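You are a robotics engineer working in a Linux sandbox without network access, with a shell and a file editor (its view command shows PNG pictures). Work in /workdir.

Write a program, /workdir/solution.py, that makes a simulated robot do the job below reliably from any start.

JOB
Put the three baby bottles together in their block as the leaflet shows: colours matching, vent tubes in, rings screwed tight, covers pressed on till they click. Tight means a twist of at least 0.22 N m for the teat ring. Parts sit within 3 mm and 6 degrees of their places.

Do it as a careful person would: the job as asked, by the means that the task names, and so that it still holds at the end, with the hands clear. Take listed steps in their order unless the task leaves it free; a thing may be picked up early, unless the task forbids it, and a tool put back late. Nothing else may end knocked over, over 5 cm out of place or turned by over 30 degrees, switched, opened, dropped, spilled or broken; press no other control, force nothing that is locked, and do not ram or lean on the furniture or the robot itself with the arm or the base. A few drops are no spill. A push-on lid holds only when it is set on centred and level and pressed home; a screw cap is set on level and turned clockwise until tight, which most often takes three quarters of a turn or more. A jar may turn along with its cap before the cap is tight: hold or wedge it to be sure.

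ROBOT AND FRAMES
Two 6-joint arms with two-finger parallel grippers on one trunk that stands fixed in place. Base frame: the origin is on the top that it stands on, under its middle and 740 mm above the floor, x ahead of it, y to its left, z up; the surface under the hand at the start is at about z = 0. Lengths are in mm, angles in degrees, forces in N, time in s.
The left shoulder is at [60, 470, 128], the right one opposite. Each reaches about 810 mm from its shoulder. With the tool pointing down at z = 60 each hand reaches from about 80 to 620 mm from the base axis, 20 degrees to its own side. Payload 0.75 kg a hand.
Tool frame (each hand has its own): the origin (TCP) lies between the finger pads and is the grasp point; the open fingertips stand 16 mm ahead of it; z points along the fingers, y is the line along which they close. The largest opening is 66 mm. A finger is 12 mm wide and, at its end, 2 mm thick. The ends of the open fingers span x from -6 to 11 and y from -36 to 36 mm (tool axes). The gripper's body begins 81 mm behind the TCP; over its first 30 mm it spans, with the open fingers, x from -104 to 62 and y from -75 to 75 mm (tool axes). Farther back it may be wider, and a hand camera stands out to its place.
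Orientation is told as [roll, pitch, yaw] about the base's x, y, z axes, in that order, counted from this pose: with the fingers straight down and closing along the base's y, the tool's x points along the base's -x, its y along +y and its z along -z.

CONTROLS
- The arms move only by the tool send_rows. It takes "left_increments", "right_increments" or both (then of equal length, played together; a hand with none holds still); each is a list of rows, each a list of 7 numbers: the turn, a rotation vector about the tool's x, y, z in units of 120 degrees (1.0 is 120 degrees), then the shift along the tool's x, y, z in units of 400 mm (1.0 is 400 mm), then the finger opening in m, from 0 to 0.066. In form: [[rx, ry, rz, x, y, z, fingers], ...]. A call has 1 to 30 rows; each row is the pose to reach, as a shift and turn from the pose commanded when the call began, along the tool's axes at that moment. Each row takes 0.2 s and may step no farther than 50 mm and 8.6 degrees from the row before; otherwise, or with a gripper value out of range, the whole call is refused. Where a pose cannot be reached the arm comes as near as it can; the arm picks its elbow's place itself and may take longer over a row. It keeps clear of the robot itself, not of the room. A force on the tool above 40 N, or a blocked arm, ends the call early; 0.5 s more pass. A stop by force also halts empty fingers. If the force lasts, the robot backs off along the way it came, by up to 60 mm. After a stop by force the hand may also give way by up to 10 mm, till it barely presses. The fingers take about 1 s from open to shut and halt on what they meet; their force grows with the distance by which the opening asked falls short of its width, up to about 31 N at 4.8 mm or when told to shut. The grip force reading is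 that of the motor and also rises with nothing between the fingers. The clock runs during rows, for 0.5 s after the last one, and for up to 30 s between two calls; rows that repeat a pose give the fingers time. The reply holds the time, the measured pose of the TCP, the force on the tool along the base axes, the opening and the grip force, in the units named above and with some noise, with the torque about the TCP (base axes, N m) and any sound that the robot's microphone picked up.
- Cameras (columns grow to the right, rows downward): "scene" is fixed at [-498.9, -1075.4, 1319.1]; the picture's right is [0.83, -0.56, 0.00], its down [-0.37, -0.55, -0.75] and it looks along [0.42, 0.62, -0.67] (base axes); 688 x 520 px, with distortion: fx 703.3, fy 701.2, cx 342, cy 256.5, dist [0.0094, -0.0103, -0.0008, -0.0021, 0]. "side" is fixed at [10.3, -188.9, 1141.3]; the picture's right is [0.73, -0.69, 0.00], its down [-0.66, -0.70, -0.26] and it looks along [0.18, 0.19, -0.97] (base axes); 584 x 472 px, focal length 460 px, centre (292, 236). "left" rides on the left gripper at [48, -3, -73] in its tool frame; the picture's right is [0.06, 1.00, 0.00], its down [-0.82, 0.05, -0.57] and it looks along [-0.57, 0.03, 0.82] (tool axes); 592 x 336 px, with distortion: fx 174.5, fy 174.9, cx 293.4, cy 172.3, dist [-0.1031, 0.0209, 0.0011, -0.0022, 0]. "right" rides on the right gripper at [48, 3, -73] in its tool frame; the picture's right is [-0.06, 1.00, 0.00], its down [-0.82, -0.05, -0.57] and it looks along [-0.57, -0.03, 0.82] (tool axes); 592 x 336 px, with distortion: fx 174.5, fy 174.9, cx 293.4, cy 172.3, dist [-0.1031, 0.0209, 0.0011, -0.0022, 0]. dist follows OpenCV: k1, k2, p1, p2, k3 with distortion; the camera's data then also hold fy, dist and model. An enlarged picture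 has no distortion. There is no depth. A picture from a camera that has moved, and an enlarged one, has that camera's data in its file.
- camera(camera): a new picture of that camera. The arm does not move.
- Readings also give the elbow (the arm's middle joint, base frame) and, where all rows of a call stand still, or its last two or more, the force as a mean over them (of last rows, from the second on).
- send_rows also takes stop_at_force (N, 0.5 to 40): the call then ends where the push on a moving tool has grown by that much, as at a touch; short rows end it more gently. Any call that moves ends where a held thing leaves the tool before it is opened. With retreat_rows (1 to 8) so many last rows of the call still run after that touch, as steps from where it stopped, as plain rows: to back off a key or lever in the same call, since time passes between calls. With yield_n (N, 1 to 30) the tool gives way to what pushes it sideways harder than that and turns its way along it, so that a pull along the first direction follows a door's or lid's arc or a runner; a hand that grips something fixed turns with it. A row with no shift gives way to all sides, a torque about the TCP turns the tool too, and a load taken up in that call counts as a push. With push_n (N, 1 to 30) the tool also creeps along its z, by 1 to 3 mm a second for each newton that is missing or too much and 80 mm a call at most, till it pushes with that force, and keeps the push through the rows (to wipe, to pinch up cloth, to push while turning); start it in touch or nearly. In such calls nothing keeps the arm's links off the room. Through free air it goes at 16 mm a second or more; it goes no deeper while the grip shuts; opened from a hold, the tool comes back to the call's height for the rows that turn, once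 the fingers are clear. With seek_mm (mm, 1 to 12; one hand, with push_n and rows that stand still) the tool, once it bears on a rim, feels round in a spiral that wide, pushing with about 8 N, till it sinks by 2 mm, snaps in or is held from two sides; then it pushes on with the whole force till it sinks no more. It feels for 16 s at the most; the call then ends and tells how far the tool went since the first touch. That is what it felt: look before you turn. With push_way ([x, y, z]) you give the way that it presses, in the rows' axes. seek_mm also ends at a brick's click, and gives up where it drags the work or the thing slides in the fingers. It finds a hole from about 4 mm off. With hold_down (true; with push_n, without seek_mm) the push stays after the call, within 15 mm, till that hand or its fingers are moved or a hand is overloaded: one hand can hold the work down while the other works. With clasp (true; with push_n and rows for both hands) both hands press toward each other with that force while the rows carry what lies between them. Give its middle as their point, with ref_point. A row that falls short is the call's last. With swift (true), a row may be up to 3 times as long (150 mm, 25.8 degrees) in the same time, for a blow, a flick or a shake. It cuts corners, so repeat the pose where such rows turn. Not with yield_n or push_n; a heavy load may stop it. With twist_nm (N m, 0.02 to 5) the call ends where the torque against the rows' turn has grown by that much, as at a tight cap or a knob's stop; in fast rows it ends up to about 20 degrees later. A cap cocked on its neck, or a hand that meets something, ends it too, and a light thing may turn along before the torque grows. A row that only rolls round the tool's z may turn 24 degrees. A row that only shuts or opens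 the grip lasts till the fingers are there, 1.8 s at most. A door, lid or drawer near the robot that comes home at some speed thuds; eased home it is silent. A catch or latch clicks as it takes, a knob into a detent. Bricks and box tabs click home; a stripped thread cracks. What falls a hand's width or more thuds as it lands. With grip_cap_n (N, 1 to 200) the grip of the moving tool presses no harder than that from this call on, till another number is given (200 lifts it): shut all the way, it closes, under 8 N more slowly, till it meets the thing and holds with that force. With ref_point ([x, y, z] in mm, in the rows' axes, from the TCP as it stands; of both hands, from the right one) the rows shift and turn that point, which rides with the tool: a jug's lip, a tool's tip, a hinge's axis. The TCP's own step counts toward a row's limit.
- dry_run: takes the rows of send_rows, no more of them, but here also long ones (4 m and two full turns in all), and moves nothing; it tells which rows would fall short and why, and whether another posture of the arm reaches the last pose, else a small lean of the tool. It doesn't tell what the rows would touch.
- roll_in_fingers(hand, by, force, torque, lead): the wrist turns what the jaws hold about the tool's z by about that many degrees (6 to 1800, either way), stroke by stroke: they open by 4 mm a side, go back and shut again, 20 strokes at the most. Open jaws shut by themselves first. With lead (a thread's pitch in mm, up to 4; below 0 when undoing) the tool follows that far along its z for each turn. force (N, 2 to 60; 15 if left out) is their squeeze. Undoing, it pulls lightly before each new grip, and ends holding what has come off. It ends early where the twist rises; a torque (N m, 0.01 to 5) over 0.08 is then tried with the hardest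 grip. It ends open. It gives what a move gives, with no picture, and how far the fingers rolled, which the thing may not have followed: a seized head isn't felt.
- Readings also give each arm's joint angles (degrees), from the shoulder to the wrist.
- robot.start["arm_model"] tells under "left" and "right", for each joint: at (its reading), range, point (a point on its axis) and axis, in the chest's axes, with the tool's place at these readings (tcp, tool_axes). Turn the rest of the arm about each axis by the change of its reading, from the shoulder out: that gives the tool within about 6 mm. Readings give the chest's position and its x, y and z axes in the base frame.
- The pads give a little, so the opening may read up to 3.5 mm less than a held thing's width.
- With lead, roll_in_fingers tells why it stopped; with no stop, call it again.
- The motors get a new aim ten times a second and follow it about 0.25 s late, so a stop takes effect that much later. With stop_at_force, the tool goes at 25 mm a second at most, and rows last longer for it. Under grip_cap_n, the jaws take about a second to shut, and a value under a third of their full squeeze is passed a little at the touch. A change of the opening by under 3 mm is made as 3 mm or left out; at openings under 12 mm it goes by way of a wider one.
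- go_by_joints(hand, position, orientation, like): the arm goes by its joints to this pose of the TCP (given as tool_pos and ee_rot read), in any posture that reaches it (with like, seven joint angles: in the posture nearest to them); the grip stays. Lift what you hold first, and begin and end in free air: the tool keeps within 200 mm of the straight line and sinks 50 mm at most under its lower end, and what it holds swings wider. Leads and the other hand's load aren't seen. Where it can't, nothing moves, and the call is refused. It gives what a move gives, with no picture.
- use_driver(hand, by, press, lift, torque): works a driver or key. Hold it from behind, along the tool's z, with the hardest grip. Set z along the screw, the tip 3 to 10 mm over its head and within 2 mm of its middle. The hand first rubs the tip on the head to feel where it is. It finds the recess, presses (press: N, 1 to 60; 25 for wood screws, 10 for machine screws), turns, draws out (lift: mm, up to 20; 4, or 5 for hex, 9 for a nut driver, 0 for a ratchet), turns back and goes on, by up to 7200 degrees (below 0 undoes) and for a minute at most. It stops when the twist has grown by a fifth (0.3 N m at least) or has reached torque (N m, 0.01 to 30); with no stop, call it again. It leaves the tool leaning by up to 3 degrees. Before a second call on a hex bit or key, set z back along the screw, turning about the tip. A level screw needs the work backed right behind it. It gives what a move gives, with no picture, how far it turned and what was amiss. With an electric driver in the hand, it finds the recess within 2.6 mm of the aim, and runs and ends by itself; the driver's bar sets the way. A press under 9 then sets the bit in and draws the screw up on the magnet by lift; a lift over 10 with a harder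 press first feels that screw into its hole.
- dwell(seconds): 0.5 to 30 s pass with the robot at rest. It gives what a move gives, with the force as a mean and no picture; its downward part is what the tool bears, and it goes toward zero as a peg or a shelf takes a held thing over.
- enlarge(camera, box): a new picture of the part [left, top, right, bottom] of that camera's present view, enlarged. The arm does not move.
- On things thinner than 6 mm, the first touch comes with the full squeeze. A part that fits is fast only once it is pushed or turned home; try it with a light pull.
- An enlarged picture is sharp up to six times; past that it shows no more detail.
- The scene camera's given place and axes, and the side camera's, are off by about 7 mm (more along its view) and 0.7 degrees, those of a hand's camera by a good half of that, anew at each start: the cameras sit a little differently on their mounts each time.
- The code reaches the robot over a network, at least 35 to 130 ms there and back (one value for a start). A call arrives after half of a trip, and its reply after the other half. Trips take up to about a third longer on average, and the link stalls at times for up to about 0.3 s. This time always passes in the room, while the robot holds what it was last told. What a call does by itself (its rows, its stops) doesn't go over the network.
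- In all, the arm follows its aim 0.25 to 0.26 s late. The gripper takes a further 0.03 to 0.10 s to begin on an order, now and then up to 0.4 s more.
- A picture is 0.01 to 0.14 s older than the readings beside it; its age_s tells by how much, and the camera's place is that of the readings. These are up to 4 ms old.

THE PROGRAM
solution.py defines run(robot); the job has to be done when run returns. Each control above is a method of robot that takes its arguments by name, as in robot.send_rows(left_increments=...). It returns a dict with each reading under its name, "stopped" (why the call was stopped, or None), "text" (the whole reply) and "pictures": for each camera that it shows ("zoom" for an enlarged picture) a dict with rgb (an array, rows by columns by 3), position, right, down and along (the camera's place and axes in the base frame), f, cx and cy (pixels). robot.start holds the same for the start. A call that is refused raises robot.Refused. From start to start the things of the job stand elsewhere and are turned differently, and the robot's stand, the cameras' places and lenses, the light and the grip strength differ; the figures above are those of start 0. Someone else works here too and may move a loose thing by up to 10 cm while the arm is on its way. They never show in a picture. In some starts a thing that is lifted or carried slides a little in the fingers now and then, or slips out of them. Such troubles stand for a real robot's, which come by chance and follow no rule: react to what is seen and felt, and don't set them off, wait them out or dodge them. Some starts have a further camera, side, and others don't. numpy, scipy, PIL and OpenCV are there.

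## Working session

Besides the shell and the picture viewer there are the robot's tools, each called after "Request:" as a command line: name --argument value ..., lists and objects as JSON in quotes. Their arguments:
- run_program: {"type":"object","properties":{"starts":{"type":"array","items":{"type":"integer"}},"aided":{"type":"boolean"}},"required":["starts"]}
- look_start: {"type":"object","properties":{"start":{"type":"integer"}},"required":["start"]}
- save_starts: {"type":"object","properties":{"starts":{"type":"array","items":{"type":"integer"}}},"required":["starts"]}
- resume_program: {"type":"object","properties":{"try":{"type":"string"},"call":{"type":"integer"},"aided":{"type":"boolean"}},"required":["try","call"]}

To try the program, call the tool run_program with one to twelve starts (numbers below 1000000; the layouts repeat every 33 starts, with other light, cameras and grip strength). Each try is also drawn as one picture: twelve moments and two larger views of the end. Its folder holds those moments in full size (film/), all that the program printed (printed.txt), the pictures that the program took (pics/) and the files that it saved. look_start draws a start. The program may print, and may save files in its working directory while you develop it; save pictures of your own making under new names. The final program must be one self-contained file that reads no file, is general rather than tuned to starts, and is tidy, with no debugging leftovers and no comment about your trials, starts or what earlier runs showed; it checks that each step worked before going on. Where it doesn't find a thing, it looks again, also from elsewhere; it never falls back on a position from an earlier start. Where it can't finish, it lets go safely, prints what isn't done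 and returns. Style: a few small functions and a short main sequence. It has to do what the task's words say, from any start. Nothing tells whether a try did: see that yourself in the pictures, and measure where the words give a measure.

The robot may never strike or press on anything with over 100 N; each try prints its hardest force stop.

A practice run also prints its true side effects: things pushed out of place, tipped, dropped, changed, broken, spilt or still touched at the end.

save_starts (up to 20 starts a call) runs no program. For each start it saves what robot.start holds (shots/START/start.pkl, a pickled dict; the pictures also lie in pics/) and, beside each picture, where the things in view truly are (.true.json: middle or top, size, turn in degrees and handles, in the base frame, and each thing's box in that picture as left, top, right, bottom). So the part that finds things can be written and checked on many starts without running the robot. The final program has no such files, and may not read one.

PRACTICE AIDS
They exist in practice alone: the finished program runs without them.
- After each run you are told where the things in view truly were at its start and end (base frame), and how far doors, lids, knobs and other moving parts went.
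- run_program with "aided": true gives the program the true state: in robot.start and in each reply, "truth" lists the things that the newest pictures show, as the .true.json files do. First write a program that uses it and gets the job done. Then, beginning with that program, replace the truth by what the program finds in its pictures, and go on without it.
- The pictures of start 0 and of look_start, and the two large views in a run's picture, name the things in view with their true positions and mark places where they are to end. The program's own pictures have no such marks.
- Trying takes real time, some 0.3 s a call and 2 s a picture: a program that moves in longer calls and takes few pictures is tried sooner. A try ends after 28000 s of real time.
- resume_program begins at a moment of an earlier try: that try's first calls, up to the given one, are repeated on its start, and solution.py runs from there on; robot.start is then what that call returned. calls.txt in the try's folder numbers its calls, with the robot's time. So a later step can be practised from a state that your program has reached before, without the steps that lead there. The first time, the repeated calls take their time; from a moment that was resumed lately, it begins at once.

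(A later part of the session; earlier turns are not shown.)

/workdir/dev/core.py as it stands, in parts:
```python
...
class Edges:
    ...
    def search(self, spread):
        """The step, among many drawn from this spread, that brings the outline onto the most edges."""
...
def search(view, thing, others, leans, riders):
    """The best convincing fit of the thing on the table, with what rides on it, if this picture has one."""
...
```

```bash
cd /workdir; cat lg.sh; ./lg.sh 044_start51 355 366 200; ./lg.sh 044_start53 426 433 200; echo; ./lg.sh 044_start51 222 322 210 | grep -v "check_load\|\. [lr][0-9]" | cut -c1-210 | head -90
```

```text
#!/bin/bash
# lg.sh run from to [width]
awk -v a=$2 -v b=$3 '{n=substr($1,2)+0} n>=a&&n<=b' /workdir/runs/$1/log.txt | grep -v '> travel\|> check_load\|> sight' | sed 's/  */ /g; s/\[ /[/g; s/ \]/]/g' | cut -d' ' -f1,3- | cut -c1-${4:-260}
#355 . l1 p[270.9 24.9 139.8] F[5 -9 5] Tz-0.05 gap40.9 {'grip_cap_n': 200} 
#356 . l3 p[267.5 24.3 136.8] F[2 -5 31] Tz-0.08 gap40.9 
#357 . l2 p[270. 25.3 137.1] F[-10 -4 33] Tz-0.08 gap40.9 
#358 . l19 p[270.7 25.3 137.6] F[1 -2 2] Tz-0.06 gap40.9 {'twist_nm': 0.4} stops so far: 1, the hardest at 40 N | stopped in row 4 (left hand): the force on the tool passed its limit at 40 N (the read
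#359 . l3 p[270.7 25.3 137.7] F[1 -2 1] Tz-0.09 gap40.9 stops so far: 1, the hardest at 40 N
#360 . l1 p[270.5 26. 137.8] F[-3 6 -2] Tz-0.10 gap58.0 stops so far: 1, the hardest at 40 N
#361 . l11 p[271.5 25.6 137.2] F[4 -7 3] Tz-0.04 gap58.0 stops so far: 1, the hardest at 40 N
#361 home [0.6 0.7 -1.1] -> [0.6 0.7 -1.1]
#361 < False
#361 > stroke left [0.5 0. 30.4]t0 36 0.33 8
#362 . l1 p[271. 26.2 137.3] F[0 0 -1] Tz-0.08 gap44.2 {'grip_cap_n': 200} stops so far: 1, the hardest at 40 N
#363 . l3 p[269.9 25.6 136.7] F[4 -12 34] Tz-0.08 gap44.2 stops so far: 1, the hardest at 40 N
#364 . l2 p[265.4 24.5 136.9] F[0 1 0] Tz-0.03 gap44.2 stops so far: 2, the hardest at 40 N | stopped in row 2 (left hand): the force on the tool passed its limit at 40 N (the readings are from after 
#364 !! TROUBLE a move was refused: row 1 steps farther than a row can; nothing moved
#364 > recover 
#365 . l3 p[265.4 24.4 136.9] F[0 0 0] Tz-0.03 gap44.2 stops so far: 2, the hardest at 40 N
#365 > let_go left
#366 . l1 p[265. 24.8 137.] F[-2 4 -1] Tz0.02 gap60.2 stops so far: 2, the hardest at 40 N
#426 . l3 p[268. 23.7 139.5] F[-1 1 26] Tz-0.01 gap41.6 stops so far: 1, the hardest at 41 N
#427 . l19 p[265.4 22.8 139.] F[0 -2 28] Tz0.47 gap41.6 {'twist_nm': 0.4} stops so far: 1, the hardest at 41 N
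#428 . l3 p[265.6 23.5 139.5] F[-4 7 0] Tz-0.04 gap41.6 stops so far: 1, the hardest at 41 N
#429 . l1 p[265.9 22.5 139.8] F[2 -2 1] Tz0.00 gap57.5 stops so far: 1, the hardest at 41 N
#430 . l16 p[269.3 24.2 141.4] F[2 -2 0] Tz-0.04 gap57.5 stops so far: 1, the hardest at 41 N
#430 home [-0.1 0.3 1.2] -> [-0.1 0.3 1.2]
#430 < False
#430 > stroke left [0.5 0. 30.4]t0 36 0.4 8
#431 . l1 p[269.4 23.2 141.1] F[2 -3 1] Tz-0.01 gap42.0 {'grip_cap_n': 200} stops so far: 1, the hardest at 41 N
#432 . l3 p[266.3 22.1 139.4] F[0 -5 26] Tz-0.04 gap42.0 stops so far: 1, the hardest at 41 N
#432 !! TROUBLE a move was refused: row 1 steps farther than a row can; nothing moved
#432 > recover 
#433 . l3 p[266.3 22.2 139.6] F[-1 2 0] Tz-0.03 gap42.0 stops so far: 1, the hardest at 41 N
#433 > let_go left

#222 look r -bottleG 0.65 v0.2 s0.6 [-95.2 -1.2 8.] ax[-0.1 -0.] e[1 1 -1] t0/0; ringG 0.79 v0.8 s0.4 [5.5 -0.1 21.2] ax[-9.7 0.4] e[0 0 -1] t1/0; -tube1 0.00 v0.0 s0.0 [-0.1 0.8 41.6] ax[0. -0.] e[1 1 -2] t0/0
#223 at [0.2 0.4 11.6] lead [-0. -0.2]
#224 look r -bottleG 0.60 v0.2 s0.6 [-95.2 -1.2 8.] ax[-0.1 -0.] e[1 1 -1] t0/0; ringG 0.77 v0.8 s0.4 [5.6 -0.1 21.1] ax[-10.1 0.4] e[0 1 -1] t1/0; -tube1 0.00 v0.0 s0.0 [-0.1 0.8 41.6] ax[0. -0.] e[1 1 -2] t0/
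#225 at [2. -1.8 8.2] lead [-0. -0.2]
#226 look r -bottleG 0.66 v0.2 s0.6 [-95.2 -1.2 8.] ax[-0.1 -0.] e[1 1 -1] t0/0; ringG 0.77 v0.8 s0.1 [5.6 -0.1 21.1] ax[-10.1 0.4] e[0 1 -1] t0/0; -tube1 0.00 v0.0 s0.0 [-0.1 0.8 41.6] ax[0. -0.] e[0 1 -1] t0/
#227 at [-1.6 -0.8 8.2] lead [-0. -0.2]
#228 look r -bottleG 0.69 v0.2 s0.2 [-95.2 -1.2 8.] ax[-0.1 -0.] e[1 1 -1] t0/0; ringG 0.77 v0.8 s0.1 [5.5 -0.1 21.2] ax[-10. 0.4] e[0 1 -1] t1/0; -tube1 0.00 v0.0 s0.0 [-0.1 0.8 41.6] ax[0. -0.] e[2 2 -2] t0/0
#229 at [0.3 3.1 9.6] lead [-0. -0.2]
#230 look r -bottleG 0.56 v0.2 s0.7 [-95.2 -1.2 8.] ax[-0.1 -0.] e[1 1 -1] t0/0; ringG 0.77 v0.8 s0.2 [5.5 -0.1 21.4] ax[-9.9 0.4] e[0 1 -1] t1/0; -tube1 0.00 v0.0 s0.0 [-0.1 0.8 41.6] ax[0. -0.] e[2 2 -2] t0/0
#231 at [-0.3 0.4 8.] lead [-0. -0.2]
#232 look r -bottleG 0.62 v0.2 s0.6 [-95.2 -1.2 8.] ax[-0.1 -0.] e[1 1 -1] t0/0; ringG 0.77 v0.8 s0.2 [5.5 -0.1 21.3] ax[-10.1 0.5] e[0 1 -2] t1/0; -tube1 0.00 v0.0 s0.0 [-0.1 0.8 41.6] ax[0. -0.] e[2 1 -2] t0/
#233 at [-3.3 2.8 9.8] lead [-0. -0.2]
#234 look r -bottleG 0.53 v0.2 s0.3 [-95.2 -1.2 8.] ax[-0.1 -0.] e[1 1 -1] t0/0; ringG 0.80 v0.8 s0.2 [5.4 -0.2 21.4] ax[-9.9 0.4] e[0 1 -2] t1/0; -tube1 0.00 v0.0 s0.0 [-0.1 0.8 41.6] ax[0. -0.] e[2 1 -2] t0/0
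#235 at [-0.4 -2. 7.8] lead [-0. -0.2]
#236 look r -bottleG 0.67 v0.2 s0.7 [-95.2 -1.2 8.] ax[-0.1 -0.] e[1 1 -1] t0/0; ringG 0.76 v0.8 s0.2 [5.4 -0.1 21.3] ax[-10.1 0.4] e[0 1 -2] t0/0; -tube1 0.00 v0.0 s0.0 [-0.1 0.8 41.6] ax[0. -0.] e[-1 2 -2] t0
#237 at [-5.5 -3.2 8.8] lead [-0. -0.2]
#238 look r -bottleG 0.78 v0.2 s0.3 [-95.2 -1.2 8.] ax[-0.1 -0.] e[1 1 -1] t0/0; ringG 0.78 v0.8 s0.2 [5.5 -0.1 21.1] ax[-10.2 0.4] e[0 1 -2] t0/0; -tube1 0.00 v0.0 s0.0 [-0.1 0.8 41.6] ax[0. -0.] e[0 3 -2] t0/
#239 at [-2.9 -0.6 8.4] lead [-0. -0.2]
#240 look r -bottleG 0.74 v0.2 s0.3 [-95.2 -1.2 8.] ax[-0.1 -0.] e[1 1 -1] t0/0; ringG 0.77 v0.8 s0.1 [5.5 -0.1 21.2] ax[-10.2 0.4] e[0 1 -1] t0/0; -tube1 0.00 v0.0 s0.0 [-0.1 0.8 41.6] ax[0. -0.] e[1 3 -1] t0/
#241 at [2.5 -0.7 8.6] lead [-0. -0.2]
#242 look r -bottleG 0.66 v0.2 s0.6 [-95.2 -1.2 8.] ax[-0.1 -0.] e[1 1 -1] t0/0; ringG 0.79 v0.8 s0.3 [5.6 -0.1 21.1] ax[-10.4 0.4] e[0 1 -2] t1/1; -tube1 0.00 v0.0 s0.0 [-0.1 0.8 41.6] ax[0. -0.] e[1 4 -2] t0/
#243 at [3. 4. 8.3] lead [-0. -0.2]
#244 look r -bottleG 0.60 v0.3 s0.5 [-95.2 -1.2 8.] ax[-0.1 -0.] e[1 1 -1] t0/0; ringG 0.75 v0.8 s0.3 [5.6 -0.1 20.9] ax[-10.7 0.3] e[0 1 -1] t0/0; -tube1 0.53 v0.2 s2.2 [-0.1 0.8 41.6] ax[0. -0.] e[1 4 -1] t0/
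#245 at [0.7 1.8 8.5] lead [-0. -0.2]
#246 look r -bottleG 0.62 v0.2 s0.6 [-95.2 -1.2 8.] ax[-0.1 -0.] e[1 1 -1] t0/0; ringG 0.76 v0.8 s0.2 [5.7 -0.1 21.] ax[-10.7 0.4] e[0 1 -1] t0/1; -tube1 0.00 v0.0 s0.0 [-0.1 0.8 41.6] ax[0. -0.] e[1 4 -1] t0/0
#247 at [-2.5 0. 8.5] lead [-0. -0.2]
#248 look r -bottleG 0.65 v0.2 s0.4 [-95.2 -1.2 8.] ax[-0.1 -0.] e[1 1 -1] t0/0; ringG 0.78 v0.8 s0.1 [5.7 -0.1 21.] ax[-10.6 0.4] e[0 1 -2] t0/1; -tube1 0.00 v0.0 s0.0 [-0.1 0.8 41.6] ax[0. -0.] e[2 3 -1] t0/0
#249 at [1.7 -2. 9.3] lead [-0. -0.2]
#250 look r -bottleG 0.68 v0.2 s0.6 [-95.2 -1.2 8.] ax[-0.1 -0.] e[1 1 -1] t0/0; ringG 0.75 v0.8 s0.2 [5.7 -0.1 20.9] ax[-10.6 0.3] e[0 1 -1] t0/0; -tube1 0.00 v0.0 s0.0 [-0.1 0.8 41.6] ax[0. -0.] e[2 3 -2] t0/
#251 at [-1. -2.3 7.] lead [-0. -0.2]
#252 at [-1.6 -3.8 6.9] lead [-0. -0.2]
#253 look r -bottleG 0.73 v0.2 s0.3 [-95.2 -1.2 8.] ax[-0.1 -0.] e[1 1 -1] t0/0; ringG 0.80 v0.8 s0.2 [5.7 -0.1 21.] ax[-10.5 0.4] e[0 1 -2] t0/0; -tube1 0.00 v0.0 s0.0 [-0.1 0.8 41.6] ax[0. -0.] e[2 4 -2] t0/0
#254 at [1.2 -1.7 4.4] lead [-0. -0.2]
#255 look r -bottleG 0.70 v0.2 s0.6 [-95.2 -1.2 8.] ax[-0.1 -0.] e[0 1 -1] t0/0; ringG 0.77 v0.8 s0.3 [5.6 -0.1 21.] ax[-10.1 0.5] e[0 0 -2] t1/1; -tube1 0.00 v0.0 s0.0 [-0.1 0.8 41.6] ax[0. -0.] e[-1 2 -2] t0/
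#256 at [-0.9 -3.6 6.2] lead [-0. -0.2]
#257 look r -bottleG 0.72 v0.2 s0.5 [-95.2 -1.2 8.] ax[-0.1 -0.] e[1 1 -1] t0/0; ringG 0.78 v0.8 s0.4 [5.7 -0.1 21.1] ax[-10.4 0.5] e[0 0 -1] t0/0; -tube1 0.00 v0.0 s0.0 [-0.1 0.8 41.6] ax[0. -0.] e[1 4 -2] t0/
#258 at [-1.7 -1.1 8.6] lead [-0. -0.2]
#259 look r -bottleG 0.76 v0.2 s0.3 [-95.2 -1.2 8.] ax[-0.1 -0.] e[1 1 -1] t0/0; ringG 0.78 v0.8 s0.5 [5.6 -0.1 20.9] ax[-10.1 0.4] e[0 0 -2] t1/1; -tube1 0.00 v0.0 s0.0 [-0.1 0.8 41.6] ax[0. -0.] e[0 4 -2] t0/
#260 at [0.1 -2.3 4.6] lead [-0. -0.2]
#261 look r -bottleG 0.68 v0.2 s0.6 [-95.2 -1.2 8.] ax[-0.1 -0.] e[1 1 -1] t0/0; ringG 0.78 v0.8 s0.3 [5.7 -0.1 21.] ax[-10.3 0.5] e[0 0 -2] t0/1; -tube1 0.00 v0.0 s0.0 [-0.1 0.8 41.6] ax[0. -0.] e[0 3 -2] t0/0
#262 at [-2.9 -1.3 5.4] lead [-0. -0.2]
#263 look r -bottleG 0.67 v0.2 s0.3 [-95.2 -1.2 8.] ax[-0.1 -0.] e[1 1 -1] t0/0; ringG 0.79 v0.8 s0.3 [5.6 -0.1 21.] ax[-10.1 0.6] e[0 1 -1] t1/1; -tube1 0.00 v0.0 s0.0 [-0.1 0.8 41.6] ax[0. -0.] e[3 2 -2] t0/0
#264 at [-1.4 1.2 4.2] lead [-0. -0.2]
#265 look r -bottleG 0.66 v0.2 s0.7 [-95.2 -1.2 8.] ax[-0.1 -0.] e[1 1 -1] t0/0; ringG 0.80 v0.8 s0.2 [5.5 -0.1 21.1] ax[-9.9 0.6] e[-1 1 -1] t1/1; -tube1 0.00 v0.0 s0.0 [-0.1 0.8 41.6] ax[0. -0.] e[2 -1 -2] t0
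#266 at [-1.4 -3.4 5.1] lead [-0. -0.2]
#267 look r -bottleG 0.82 v0.2 s0.3 [-95.2 -1.1 8.] ax[-0.1 -0.] e[1 1 -1] t0/0; ringG 0.75 v0.8 s0.3 [5.5 -0.1 21.3] ax[-9.7 0.5] e[-1 1 -2] t1/1; -tube1 0.00 v0.0 s0.0 [-0.1 0.8 41.6] ax[0. -0.] e[2 3 -2] t0/
#268 at [0.9 -3.2 6.7] lead [-0. -0.2]
#269 look r -bottleG 0.70 v0.2 s0.6 [-95.2 -1.1 8.] ax[-0.1 -0.] e[1 1 -1] t0/0; ringG 0.76 v0.8 s0.3 [5.4 -0.1 21.2] ax[-9.5 0.5] e[0 0 -2] t1/1; -tube1 0.00 v0.0 s0.0 [-0.1 0.8 41.6] ax[0. -0.] e[0 4 -2] t0/0
#270 at [0.6 0.1 8.6] lead [-0. -0.2]
#271 look r -bottleG 0.69 v0.2 s0.6 [-95.2 -1.1 8.] ax[-0.1 -0.] e[1 1 -1] t0/0; ringG 0.78 v0.8 s0.2 [5.4 -0.1 21.1] ax[-9.6 0.5] e[0 1 -2] t1/1; -tube1 0.00 v0.0 s0.0 [-0.1 0.8 41.6] ax[0. -0.] e[-1 2 -1] t0/
#272 at [-2. -1.6 8.4] lead [-0. -0.2]
#273 look r -bottleG 0.75 v0.2 s0.4 [-95.2 -1.1 8.] ax[-0.1 -0.] e[0 1 -1] t0/0; ringG 0.76 v0.8 s0.1 [5.4 -0.1 21.2] ax[-9.5 0.6] e[0 1 -1] t1/1; -tube1 0.00 v0.0 s0.0 [-0.1 0.8 41.6] ax[0. -0.] e[1 0 -2] t0/4
#274 at [-2.2 4.5 8.7] lead [-0. -0.2]
#275 look r -bottleG 0.67 v0.3 s0.7 [-95.2 -1.1 8.] ax[-0.1 -0.] e[1 1 -1] t0/0; ringG 0.79 v0.8 s0.2 [5.4 -0.1 21.] ax[-9.5 0.6] e[-1 1 -2] t2/2; -tube1 0.00 v0.1 s0.0 [-0.1 0.8 41.6] ax[0. -0.] e[0 -2 -1] t0/
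#276 at [-1.7 1.9 5.3] lead [-0. -0.2]
#277 look r -bottleG 0.55 v0.2 s0.7 [-95.1 -1.1 8.] ax[-0.1 -0.] e[1 1 -1] t0/0; ringG 0.80 v0.8 s0.1 [5.4 -0.1 21.] ax[-9.5 0.6] e[0 1 -1] t1/1; -tube1 0.00 v0.0 s0.0 [-0.1 0.8 41.6] ax[0. -0.] e[1 -3 -2] t0/0
#278 at [1. 2. 8.] lead [-0. -0.2]
#279 look r -bottleG 0.60 v0.2 s0.7 [-95.2 -1.1 8.] ax[-0.1 -0.] e[1 1 -1] t0/0; ringG 0.77 v0.8 s0.4 [5.3 -0.1 21.2] ax[-9.2 0.5] e[0 1 -2] t2/1; -tube1 0.00 v0.0 s0.0 [-0.1 0.8 41.6] ax[0. -0.] e[0 -6 -1] t0/
#280 at [0.6 -4.3 7.8] lead [-0. -0.2]
#281 look r -bottleG 0.75 v0.2 s0.6 [-95.2 -1.1 8.] ax[-0.1 -0.] e[1 1 -1] t0/0; ringG 0.77 v0.8 s0.1 [5.3 -0.1 21.2] ax[-9.2 0.5] e[0 0 -2] t2/1; -tube1 0.00 v0.0 s0.0 [-0.1 0.8 41.6] ax[0. -0.] e[0 -5 -1] t0/
#282 at [-1. -3. 7.7] lead [-0. -0.2]
#283 look r -bottleG 0.72 v0.2 s0.3 [-95.1 -1.1 8.] ax[-0.1 -0.] e[1 1 -1] t0/0; ringG 0.77 v0.8 s0.1 [5.3 -0.1 21.3] ax[-9.2 0.4] e[0 0 -2] t2/1; -tube1 0.00 v0.0 s0.0 [-0.1 0.8 41.6] ax[0. -0.] e[0 -6 -1] t0/
#284 at [2.4 -3.4 8.] lead [-0. -0.2]
#285 look r -bottleG 0.62 v0.2 s0.6 [-95.2 -1.1 8.] ax[-0.1 -0.] e[1 1 -1] t0/0; ringG 0.78 v0.8 s0.2 [5.3 -0.1 21.2] ax[-9.3 0.5] e[-1 0 -2] t2/1; -tube1 0.00 v0.0 s0.0 [-0.1 0.8 41.6] ax[0. -0.] e[-1 -6 -1] t
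#286 at [-0.9 -0.2 7.9] lead [-0. -0.2]
#287 look r -bottleG 0.62 v0.2 s0.5 [-95.1 -1.1 8.] ax[-0.1 -0.] e[1 1 -1] t0/0; ringG 0.75 v0.8 s0.1 [5.3 -0.1 21.2] ax[-9.4 0.5] e[0 1 -2] t2/1; -tube1 0.00 v0.0 s0.0 [-0.1 0.8 41.6] ax[0. -0.] e[0 -5 -1] t0/
#288 at [-2.8 3.6 8.1] lead [-0. -0.2]
#289 look r bottleG 0.71 v0.3 s0.8 [-95.2 -1.2 8.] ax[-0.1 -0.] e[1 1 -1] t0/0; ringG 0.80 v0.8 s0.2 [5.2 -0.2 21.3] ax[-9.2 0.5] e[0 1 -2] t2/2; -tube1 0.00 v0.0 s0.0 [-0. 0.8 41.6] ax[0. -0.] e[0 -5 -1] t0/0
#290 at [-3.8 -0.8 8.1] lead [-0. -0.2]
#291 look r bottleG 0.75 v0.2 s1.3 [-95.1 -1.2 8.] ax[-0.1 -0.] e[0 0 -1] t0/1; ringG 0.80 v0.8 s0.1 [5.2 -0.2 21.3] ax[-9.3 0.5] e[0 1 -2] t2/2; -tube1 0.00 v0.0 s0.0 [-0. 0.9 41.6] ax[0. -0.] e[0 -7 -2] t0/1
#292 at [2.3 1. 7.7] lead [-0. -0.2]
#293 look r -bottleG 0.61 v0.2 s0.6 [-95.1 -1.2 8.] ax[-0.1 -0.] e[1 1 -1] t0/0; ringG 0.79 v0.8 s0.2 [5.2 -0.1 21.4] ax[-9.3 0.4] e[0 1 -2] t2/1; -tube1 0.00 v0.0 s0.0 [-0. 0.9 41.6] ax[0. -0.] e[-1 -5 -2] t0/
#294 at [-4.1 -2.8 8.] lead [-0. -0.2]
#295 look r -bottleG 0.76 v0.2 s0.3 [-95.1 -1.2 8.] ax[-0.1 -0.] e[1 1 -1] t0/0; ringG 0.81 v0.8 s0.3 [5.2 -0.1 21.3] ax[-9.5 0.5] e[0 1 -2] t1/1; -tube1 0.00 v0.0 s0.0 [-0. 0.9 41.6] ax[0. -0.] e[2 -4 -1] t0/0
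#295 !! TROUBLE a ring does not go onto its seat
#295 > recover 
#297 > fit_next ring
#297 > install ringG bottleG
#297 > put right bottleG [0. 0. 105.5]t0 [271.6 28.5 134.6]t10
#299 look r bottleG 0.55 v0.4 s0.5 [-95.1 -1.2 8.] ax[-0.1 -0.] e[1 1 -1] t0/0; ringG 0.77 v0.8 s0.3 [5.3 -0.2 21.5] ax[-9.5 0.4] e[0 0 -2] t0/1; -tube1 0.54 v0.2 s2.7 [-0. 0.9 41.6] ax[0. -0.] e[2 -4 -2] t0/0
#299 > peek right bottleG [271.1 27. 112.7]
#301 look r bottleG 0.66 v0.7 s3.9 [-92.7 -0.4 8.1] ax[-0.1 -0.] e[1 4 -1] t0/0; ringG 0.76 v0.8 s0.2 [5.3 -0.2 21.4] ax[-9.5 0.3] e[-1 1 -2] t0/1; tube1 0.91 v0.9 s1.0 [1.1 -1.7 41.6] ax[0. -0.] e[1 1 -2] t0/0
#304 look r -bottleG 0.56 v0.3 s1.1 [-92.7 -0.4 8.1] ax[-0.1 -0.] e[1 4 -1] t0/0; ringG 0.75 v0.8 s0.5 [5.1 -0.1 21.7] ax[-9.1 0.4] e[-1 2 -2] t1/0; -tube1 0.00 v0.0 s0.0 [1.1 -1.7 41.6] ax[0. -0.] e[1 1 -2] t0
#304 home [0.3 1.3 1.1] -> [0.3 1.3 1.1]
#305 at [-0.4 2.4 6.2] lead [-0.5 1.5]
#306 at [0.6 -1.7 1.2] lead [-0.5 1.5]
#307 at [1.8 0.1 -1.] lead [-0.5 1.5]
#308 look r -bottleG 0.73 v0.2 s1.3 [-92.7 -0.4 8.1] ax[-0.1 -0.] e[0 3 -1] t0/1; ringG 0.79 v0.8 s0.5 [5.1 -0.1 21.4] ax[-9.7 0.4] e[0 2 -2] t0/1; -tube1 0.00 v0.0 s0.0 [1.1 -1.7 41.6] ax[0. -0.] e[-1 2 -2] t0
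#308 LOWER ringG [] True
#308 > let_go right bottleG
```

```bash
cd /workdir; ./lg.sh 044_start51 405 440 200 | grep -v "\. [lr][0-9]" | cut -c1-200 | head -40; echo ...; ./lg.sh 044_start51 490 660 250 | grep -v "\. [lr][0-9]" | awk '/ at \[/{printf "%s %s %s %s %s; ",$1,$3,$4,$5,""; next} /look/&&c++%7{next} {print}' | sed 's/lead//g' | cut -c1-420 | head -70
```

```text
#406 look l ringP 0.69 v1.0 s1.3 [342.4 -103.9 -0.4] e[1 3 -1] t0/0
#408 look l ringP 0.69 v1.0 s0.6 [342.4 -103.8 -0.4] e[1 3 -1] t0/0
#410 home [-2. 6.8 24.8] -> [1.8 0.4 2.]
#413 look l ringP 0.66 v0.8 s0.5 [6.4 0. 23.7] ax[-19.4 0.] e[1 2 -2] t0/1
#413 > put left bottleP [0. 0. 105.5]t0 [266.6 221.1 137.6]t20
#415 look l bottleP 0.73 v0.5 s0.5 [96.7 -0.7 8.1] ax[0.1 -0.1] e[0 2 0] t0/0; ringP 0.68 v0.8 s0.6 [6.4 0. 23.2] ax[-19.2 0.1] e[-1 3 0] t0/0; tube2 0.72 v0.4 s0.5 [0.4 0.1 41.5] ax[0.1 -0.1] e[0 2 -
#415 > peek left bottleP [268. 219.5 113.1]
#417 look l bottleP 0.91 v0.5 s1.2 [96.5 -0.8 8.1] ax[0.1 -0.1] e[0 2 0] t0/0; ringP 0.67 v0.8 s0.6 [6.6 -0. 22.7] ax[-19.3 0.3] e[-1 3 -1] t0/0; tube2 0.90 v0.8 s0.7 [0.3 -0. 41.4] ax[0.1 -0.1] e[0 2
#420 look l bottleP 0.62 v0.4 s0.4 [96.5 -0.7 8.1] ax[0.1 -0.1] e[0 2 0] t0/0; ringP 0.67 v0.8 s0.6 [6.8 0. 22.3] ax[-19.1 0.1] e[-2 3 0] t1/0; -tube2 0.12 v0.1 s0.2 [0.3 -0.1 41.4] ax[0.1 -0.1] e[0 2
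#420 home [0.4 -1.1 1.1] -> [0.4 -1.1 1.1]
#421 at [-0.8 -0.5 6.7] lead [-0. 0.1]
#422 at [0.9 -1.5 5.1] lead [-0. 0.1]
#423 look l bottleP 0.68 v0.3 s0.5 [96.4 -0.7 8.1] ax[0.1 -0.1] e[0 2 0] t0/0; ringP 0.70 v0.8 s0.6 [8.3 -0.3 21.3] ax[-33.8 1.9] e[0 3 0] t16/17; -tube2 0.00 v0.0 s0.0 [0.3 -0.1 41.4] ax[0.1 -0.1] e[
#423 !! TROUBLE a ring has tipped in the fingers
#423 > recover 
#425 > fit_next ring
#425 > install ringP bottleP
#425 > put left bottleP [0. 0. 105.5]t0 [262.7 221.7 135.2]t36
#427 look l bottleP 0.63 v0.5 s3.0 [96.3 -0.7 8.1] ax[0.2 -0.1] e[0 2 0] t0/0; ringP 0.69 v0.8 s0.4 [8.3 -0.2 21.7] ax[-33.9 1.8] e[-1 1 0] t0/1; tube2 0.93 v0.6 s2.1 [2.7 0.8 41.5] ax[0.1 -0.1] e[0 1
#427 > peek left bottleP [268.1 219.3 113.1]
#428 look l bottleP 0.70 v0.5 s3.0 [96.3 -0.7 8.1] ax[0.2 -0.1] e[0 2 0] t0/0; ringP 0.67 v0.8 s0.2 [8.3 -0.2 21.7] ax[-34. 1.7] e[-1 1 -1] t0/1; tube2 0.92 v0.6 s0.4 [3.1 1. 41.5] ax[0.1 -0.] e[0 1 -
#430 look l bottleP 0.72 v0.3 s1.1 [96.1 -0.7 8.1] ax[0.3 -0.1] e[0 2 0] t0/0; ringP 0.60 v0.8 s0.3 [8.2 -0.2 21.9] ax[-33.8 1.6] e[0 2 -1] t1/1; -tube2 0.68 v0.2 s0.4 [3.3 1. 41.5] ax[0.1 -0.] e[-1 1
#430 home [-0.1 0.9 0.] -> [-0.1 0.9 0.]
#431 at [-2.1 1.9 5.9] lead [-2.8 2.2]
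#432 at [-1.3 0.6 -0.5] lead [-2.8 2.2]
#433 at [0.4 -1.8 -0.5] lead [-2.8 2.2]
#434 look l bottleP 0.68 v0.4 s2.1 [94.4 -0.8 8.1] ax[0.3 -0.1] e[1 1 0] t0/0; ringP 0.66 v0.8 s0.1 [8.2 -0.2 21.8] ax[-33.8 1.6] e[0 1 -1] t1/0; -tube2 0.00 v0.0 s0.0 [3.4 1. 41.5] ax[0.1 -0.] e[-2 3
#434 LOWER ringP [] True
#434 > let_go left bottleP
#437 look l bottleP 0.74 v0.4 s0.9 [94.4 -0.4 8.1] ax[0.3 -0.1] e[0 2 0] t0/0; ringP 0.76 v1.0 s1.2 [0.8 1.2 105.3] ax[0.3 -1.4] e[-1 3 -1] t1/0; -tube2 0.00 v0.0 s0.0 [3.4 1. 41.5] ax[0.1 -0.] e[-3 4
#437 > reach_for left ringP [266.8 218.1 143.5]t0 58
#440 look l -bottleP 0.00 v0.1 s0.0 [94.3 -0.5 8.1] ax[0.3 -0.1] e[0 2 0] t0/0; ringP 0.72 v1.0 s1.2 [0.2 0.5 105.4] ax[0. -0.] e[-1 2 -1] t0/0; -tube2 0.00 v0.0 s0.0 [3.4 1. 41.5] ax[0.1 -0.] e[-3 3 
...
#491 look r ringO 0.83 v1.0 s1.3 [309.9 -249.7 -0.4] e[3 3 -1] t0/0
#494 home [10.9 -4.7 17.3] -> [-1.5 -0.7 -1.6]
#497 > put right bottleO [0. 0. 105.5]t0 [268.1 120.3 133.4]t30
#500 > peek right bottleO [268.9 122.1 113.4]
#506 home [1.6 -0.3 1.5] -> [-0.1 0.5 1.4]
#507 [1.1 -2.3 7.8] ; #509 [2. 1.8 11.] ; #510 look r block 0.83 v0.2 s0.5 [269.1 122.8 -0.6] e[0 2 -1] t0/0; bottleO 0.57 v0.5 s0.8 [-0.2 0. 8.6] ax[0. -0.1] e[1 2 0] t0/0; ringO 0.65 v0.8 s0.3 [8.2 -0.3 17.2] ax[-26.5 1.1] e[0 1 -1] t1/2; -tube0 0.00 v0.1 s0.2 [-1.3 0.2 41.2] ax[0.3 -0.1] 
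#511 [0.1 0.5 7.7] ; #513 [-1.3 -2.9 9.1] ; #515 [-1.6 0.3 7.5] ; #516 [-2.1 -0.8 6.8] ; #518 [-2.6 1.6 9.6] ; #520 [0. 1. 6.8] ; #522 [-0.7 -0.3 6.3] ; #524 [2.1 1.1 8.6] ; #525 look r block 0.84 v0.2 s0.5 [269. 122.3 -0.7] e[0 1 -1] t0/0; bottleO 0.60 v0.4 s0.4 [-0. 0.2 8.6] ax[0. -0.1] e[1 2 0] t0/0; ringO 0.70 v0.8 s0.3 [8.9 -0.6 19.] ax[-26.5 1.3] e[0 0 -1] t2/3; -tube0 0.00 v0.0 s0.0 [-1.4 0.1 41.2] ax[0.3 -0.1
#526 [-0.2 1.7 8.7] ; #528 [1.5 0.8 5.9] ; #530 [-3.9 0.6 9.8] ; #532 [-1.6 2.5 9.3] ; #534 [-0.2 0.7 8.7] ; #536 [-0.6 -3.8 10.3] ; #538 [2.6 -2.3 11.6] ; #539 look r block 0.84 v0.2 s0.4 [269.1 122. -0.7] e[0 1 -1] t0/0; bottleO 0.57 v0.4 s0.2 [0. 0.1 8.6] ax[0. -0.1] e[1 2 0] t0/0; ringO 0.68 v0.8 s1.7 [10.5 -0.6 22.6] ax[-27.8 1.] e[0 2 -3] t0/2; -tube0 0.00 v0.0 s0.0 [-1.4 0.1 41.2] ax[0.3 -0.1] e[
#540 [1.2 -2.8 11.7] ; #542 [-5.1 -0.6 12.4] ; #544 [-2.1 0.2 11.8] ; #546 [-2.6 -2.8 10.8] ; #548 [2. 3.6 11.5] ; #550 [-0.5 -0.8 10.3] ; #552 [0.3 2.6 11.4] ; #553 look r block 0.83 v0.2 s0.3 [269. 121.8 -0.7] e[0 1 -1] t0/0; bottleO 0.59 v0.4 s1.2 [0.2 0.1 8.6] ax[-0. -0.1] e[1 2 0] t0/1; ringO 0.66 v0.8 s0.6 [10.1 -0.7 20.7] ax[-28.5 1.4] e[-1 0 -1] t1/6; -tube0 0.00 v0.1 s0.0 [-1.4 0.2 41.2] ax[0.3 -0.1
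#554 [2.2 0.3 9.3] ; #556 [-0.2 5.1 13.6] ; #558 [-1.3 -0.7 11.8] ; #559 !! TROUBLE a ring does not go onto its seat
#559 > recover 
#561 > fit_next ring
#561 > install ringO bottleO
#561 > put right bottleO [0. 0. 105.5]t0 [267.7 120.5 136.4]t32
#563 > peek right bottleO [268.8 122.3 113.4]
#568 home [0.7 -0.7 -0.8] -> [0.7 -0.7 -0.8]
#569 [0.1 -8.7 10.2] ; #570 look r block 0.73 v0.2 s0.3 [269.1 121.9 -0.8] e[0 1 -1] t0/0; bottleO 0.58 v0.4 s0.6 [0.5 0.1 8.6] ax[0. -0.1] e[1 1 0] t0/0; ringO 0.67 v0.8 s0.3 [10.6 -0.7 20.6] ax[-31.5 1.3] e[-1 1 -2] t0/3; -tube0 0.00 v0.0 s0.0 [-7.2 4.9 41.2] ax[0.3 -0.1
#571 [-3.1 -7.8 6.7] ; #572 [0.9 -0.3 8.1] ; #574 [-0.7 1.7 8.3] ; #576 [-1. 1.7 7.8] ; #578 [-2.4 -1.2 8.6] ; #580 [-0.9 -0.8 7.2] ; #582 [-4.4 0.8 7.6] ; #584 [-0. 0.6 7.4] ; #585 look r block 0.80 v0.2 s0.2 [269.1 121.7 -0.8] e[0 1 -1] t0/0; bottleO 0.54 v0.4 s0.4 [0.6 0.2 8.6] ax[0. -0.1] e[1 1 0] t0/0; ringO 0.67 v0.7 s0.5 [11. -0.5 20.] ax[-31.8 1.1] e[-1 0 -1] t0/3; -tube0 0.60 v0.2 s0.2 [-6.7 8. 41.2] ax[0.3 
#586 [-2.9 2. 7.5] ; #588 [-1.1 -2.6 7.1] ; #590 [-2.8 -1.1 6.9] ; #592 [2.2 3.4 6.7] ; #594 [0. -1.5 6.7] ; #596 [-3.3 0.4 8.5] ; #598 [0.2 1.8 9.8] ; #599 look r block 0.80 v0.2 s0.3 [269.1 121.5 -0.8] e[0 0 -1] t0/0; bottleO 0.55 v0.3 s0.6 [0.7 0.2 8.6] ax[0. -0.1] e[0 2 0] t0/0; ringO 0.59 v0.8 s0.9 [12.1 -0.3 20.2] ax[-32.4 1.2] e[-2 -1 1] t0/8; -tube0 0.55 v0.2 s1.6 [-6.7 8. 41.2] ax[0.3 -0.1]
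#600 [0.5 1.9 9.4] ; #602 [1.1 4.1 9.1] ; #604 [2.6 0.9 9.3] ; #606 [2.1 -0.4 9.] ; #608 [-1.6 0.9 8.4] ; #610 [-0.1 -0.8 8.6] ; #612 [-1. 2.2 7.9] ; #613 look r block 0.79 v0.2 s0.3 [269. 121.2 -0.8] e[0 0 -1] t0/0; bottleO 0.53 v0.3 s0.8 [0.7 0.3 8.6] ax[0. -0.1] e[0 2 0] t0/1; ringO 0.54 v0.8 s1.1 [12.5 -0.4 20.2] ax[-35.4 2.3] e[-2 -1 1] t4/15; -tube0 0.42 v0.2 s3.2 [-6.7 8. 41.2] ax[0.3 -0.1]
#614 [-1.1 -4.2 8.9] ; #615 !! TROUBLE a ring does not go onto its seat
#615 > recover 
#617 > fit_next ring
#617 > install ringO bottleO
#617 > put right bottleO [0. 0. 105.5]t0 [267.2 117.5 136.5]t39
#619 > peek right bottleO [268.5 122.8 113.3]
#620 !! TROUBLE a ring has turned in the fingers
#620 > recover 
#622 > fit_next ring
#622 > install ringO bottleO
#622 > put right bottleO [0. 0. 105.5]t0 [260.6 117.2 140.2]t53
#624 > peek right bottleO [268.9 123.6 113.3]
#628 home [-1.6 -2. -2.1] -> [-0.9 -0.3 2.8]
#629 [-2. -0.1 5.5] ; #630 [0.5 1.1 4.4] ; #631 look r block 0.92 v0.1 s0.5 [268.9 122.1 -0.9] e[0 1 -1] t0/0; -bottleO 0.56 v0.2 s0.4 [1.3 -0.5 8.7] ax[0. -0.1] e[0 2 0] t0/0; ringO 0.67 v0.8 s0.5 [14.8 -0.5 25.1] ax[-45.3 0.4] e[4 4 -4] t1/4; -tube0 0.00 v0.0 s0.0 [0.7 0.3 41.2] ax[0.3 -0.1
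#632 [-1. 0. 1.7] ; #633 [-0.2 -0.6 1.7] ; #634 LOWER ringO [] True
#634 > let_go right bottleO
#637 > reach_for left ringO [267.3 123.1 143.5]t0 58
#637 > park right
#643 !! TROUBLE a ring is not where it was
#643 > recover 
#644 > let_go left
#646 > fit_next ring
#646 > inspect [266.6 122.2 0.] 45 310
#651 look l block 0.85 v0.3 s0.4 [268.9 122.3 -0.8] e[0 1 -1] t0/0; bottleO 0.80 v0.3 s0.5 [0.9 -0.4 8.7] ax[-0. -0.1] e[0 1 0] t0/0; ringO 0.65 v1.0 s2.0 [-1. 2.3 105.4] ax[-0. 0.2] e[3 2 -3] t0/8; -tube0 0.00 v0.0 s0.0 [0.9 0. 41.2] ax[0.3 -0.1] e[
#651 > install ringO bottleO
#651 > reach_for left ringO [267.4 121.7 143.7]t0 58
#656 home [-0.1 2.3 22.1] -> [1.6 0.3 -1.]
#656 > stroke left [0.5 0. 30.4]t0
```

```bash
cd /workdir; python3 - <<'E'
import re,glob,collections
res=collections.defaultdict(list)
for f in sorted(glob.glob('runs/03[012]_*/log.txt')+glob.glob('runs/044_*/log.txt')):
    cur=None
    for l in open(f):
        m=re.search(r'> put (\w+) (\w+) .*t(\d+)$',l.strip())
        if m: cur=[m[2],int(m[3]),[]]
        m=re.search(r'   at \[(.*?)\]',l)
        if m and cur: cur[2].append(float(m[1].split()[2]))
        if cur and ('LOWER' in l or 'TROUBLE' in l):
            kind=re.search(r'LOWER ([a-z]+)',l)[1] if 'LOWER' in l else re.search(r'TROUBLE a (\w+)',l)[1]
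            if cur[2]: res[kind].append('%d%s(t%d)'%(len(cur[2]),'' if 'LOWER' in l else '!',cur[1]))
            cur=None
for k,v in res.items(): print(k,' '.join(v))
E
```

```text
Traceback (most recent call last):
  File "<stdin>", line 11, in <module>
TypeError: 'NoneType' object is not subscriptable
```

```bash
cd /workdir; cat > dev/t71.py <<'E'
import re,glob,collections,sys
res=collections.defaultdict(list)
for f in sorted(sum((glob.glob('/workdir/runs/%s_*/log.txt'%p) for p in sys.argv[1:]),[])):
    cur=None
    for l in open(f):
        m=re.search(r'> put (\w+) (\w+) .*t(\d+)$',l.strip())
        if m: cur=[{'bl':'bottle','ri':'cover','bo':'ring'}.get(m[2][:2],'table'),int(m[3]),[]]
        m=re.search(r'   at \[(.*?)\]',l)
        if m and cur: cur[2].append(float(m[1].split()[2]))
        if cur and ('LOWER' in l or 'TROUBLE' in l):
            if cur[2]: res[cur[0]].append('%d%s(t%d)'%(len(cur[2]),'' if 'LOWER' in l else '!',cur[1]))
            cur=None
for k,v in res.items(): print(k,' '.join(v))
E
python3 dev/t71.py 030 031 032 044
```

```text
bottle 3(t1) 3(t1) 3(t1) 9(t32) 3(t21) 3(t40) 3(t1) 5(t10) 16!(t22) 8(t21) 3(t10) 3(t22) 3(t40) 3(t0) 3(t1) 3(t1) 3(t0) 4(t0) 3(t11) 4(t1) 17!(t10) 3(t8) 6(t31) 3(t1) 3(t1) 3(t0) 4(t31) 9(t21) 7(t39) 3(t1) 4(t1) 3(t11) 3(t0) 3(t1) 12(t23) 3(t1) 3(t0) 3(t1) 3(t1) 3(t1) 3(t1) 3(t1) 4(t1) 4(t21) 13(t1) 3(t0) 4(t0) 4(t1) 3(t11) 1!(t32) 6(t32) 4(t1) 3(t1) 5(t31)
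ring 4(t1) 3(t30) 3(t0) 19(t0) 4(t0) 20(t19) 16!(t0) 16!(t7) 7(t11) 5(t1) 3(t1) 3(t0) 5(t10) 10(t29) 3(t1) 4(t0) 3(t1) 17!(t10) 19!(t12) 18!(t14) 18!(t14) 18!(t14) 20!(t14) 17!(t14) 17!(t15) 7(t10) 4(t10) 3(t30) 5(t10) 13(t20) 10(t40) 3(t1) 3(t0) 3(t1) 4(t0) 5(t1) 5(t10) 3(t60) 3(t0) 5(t10) 3(t10) 3(t29) 4(t30) 3(t0) 5(t20) 3(t39) 3(t0) 6(t10) 4(t29) 40!(t10) 3(t10) 2!(t20) 3(t36) 27!(t30) 24!(t32) 4(t53) 4(t0) 6(t10) 4(t10) 4(t1) 3(t1) 5(t10)
cover 2(t2) 2(t10) 2(t29) 2(t0) 2(t2) 6(t20) 2(t1) 2(t1) 2(t2) 2(t2) 2(t10) 2(t20) 2(t0) 2(t2) 2(t11) 2(t10) 2(t29) 2(t20) 2(t2) 2(t1) 2(t1) 2(t1) 2(t10) 3(t11) 2(t29) 3(t29) 2(t29) 2(t0) 2(t19) 2(t20) 2(t10) 2(t1) 2(t21) 2(t3) 2(t11) 6(t29) 2(t1) 2(t1) 2(t10) 2(t2) 2(t2) 2(t10)
```

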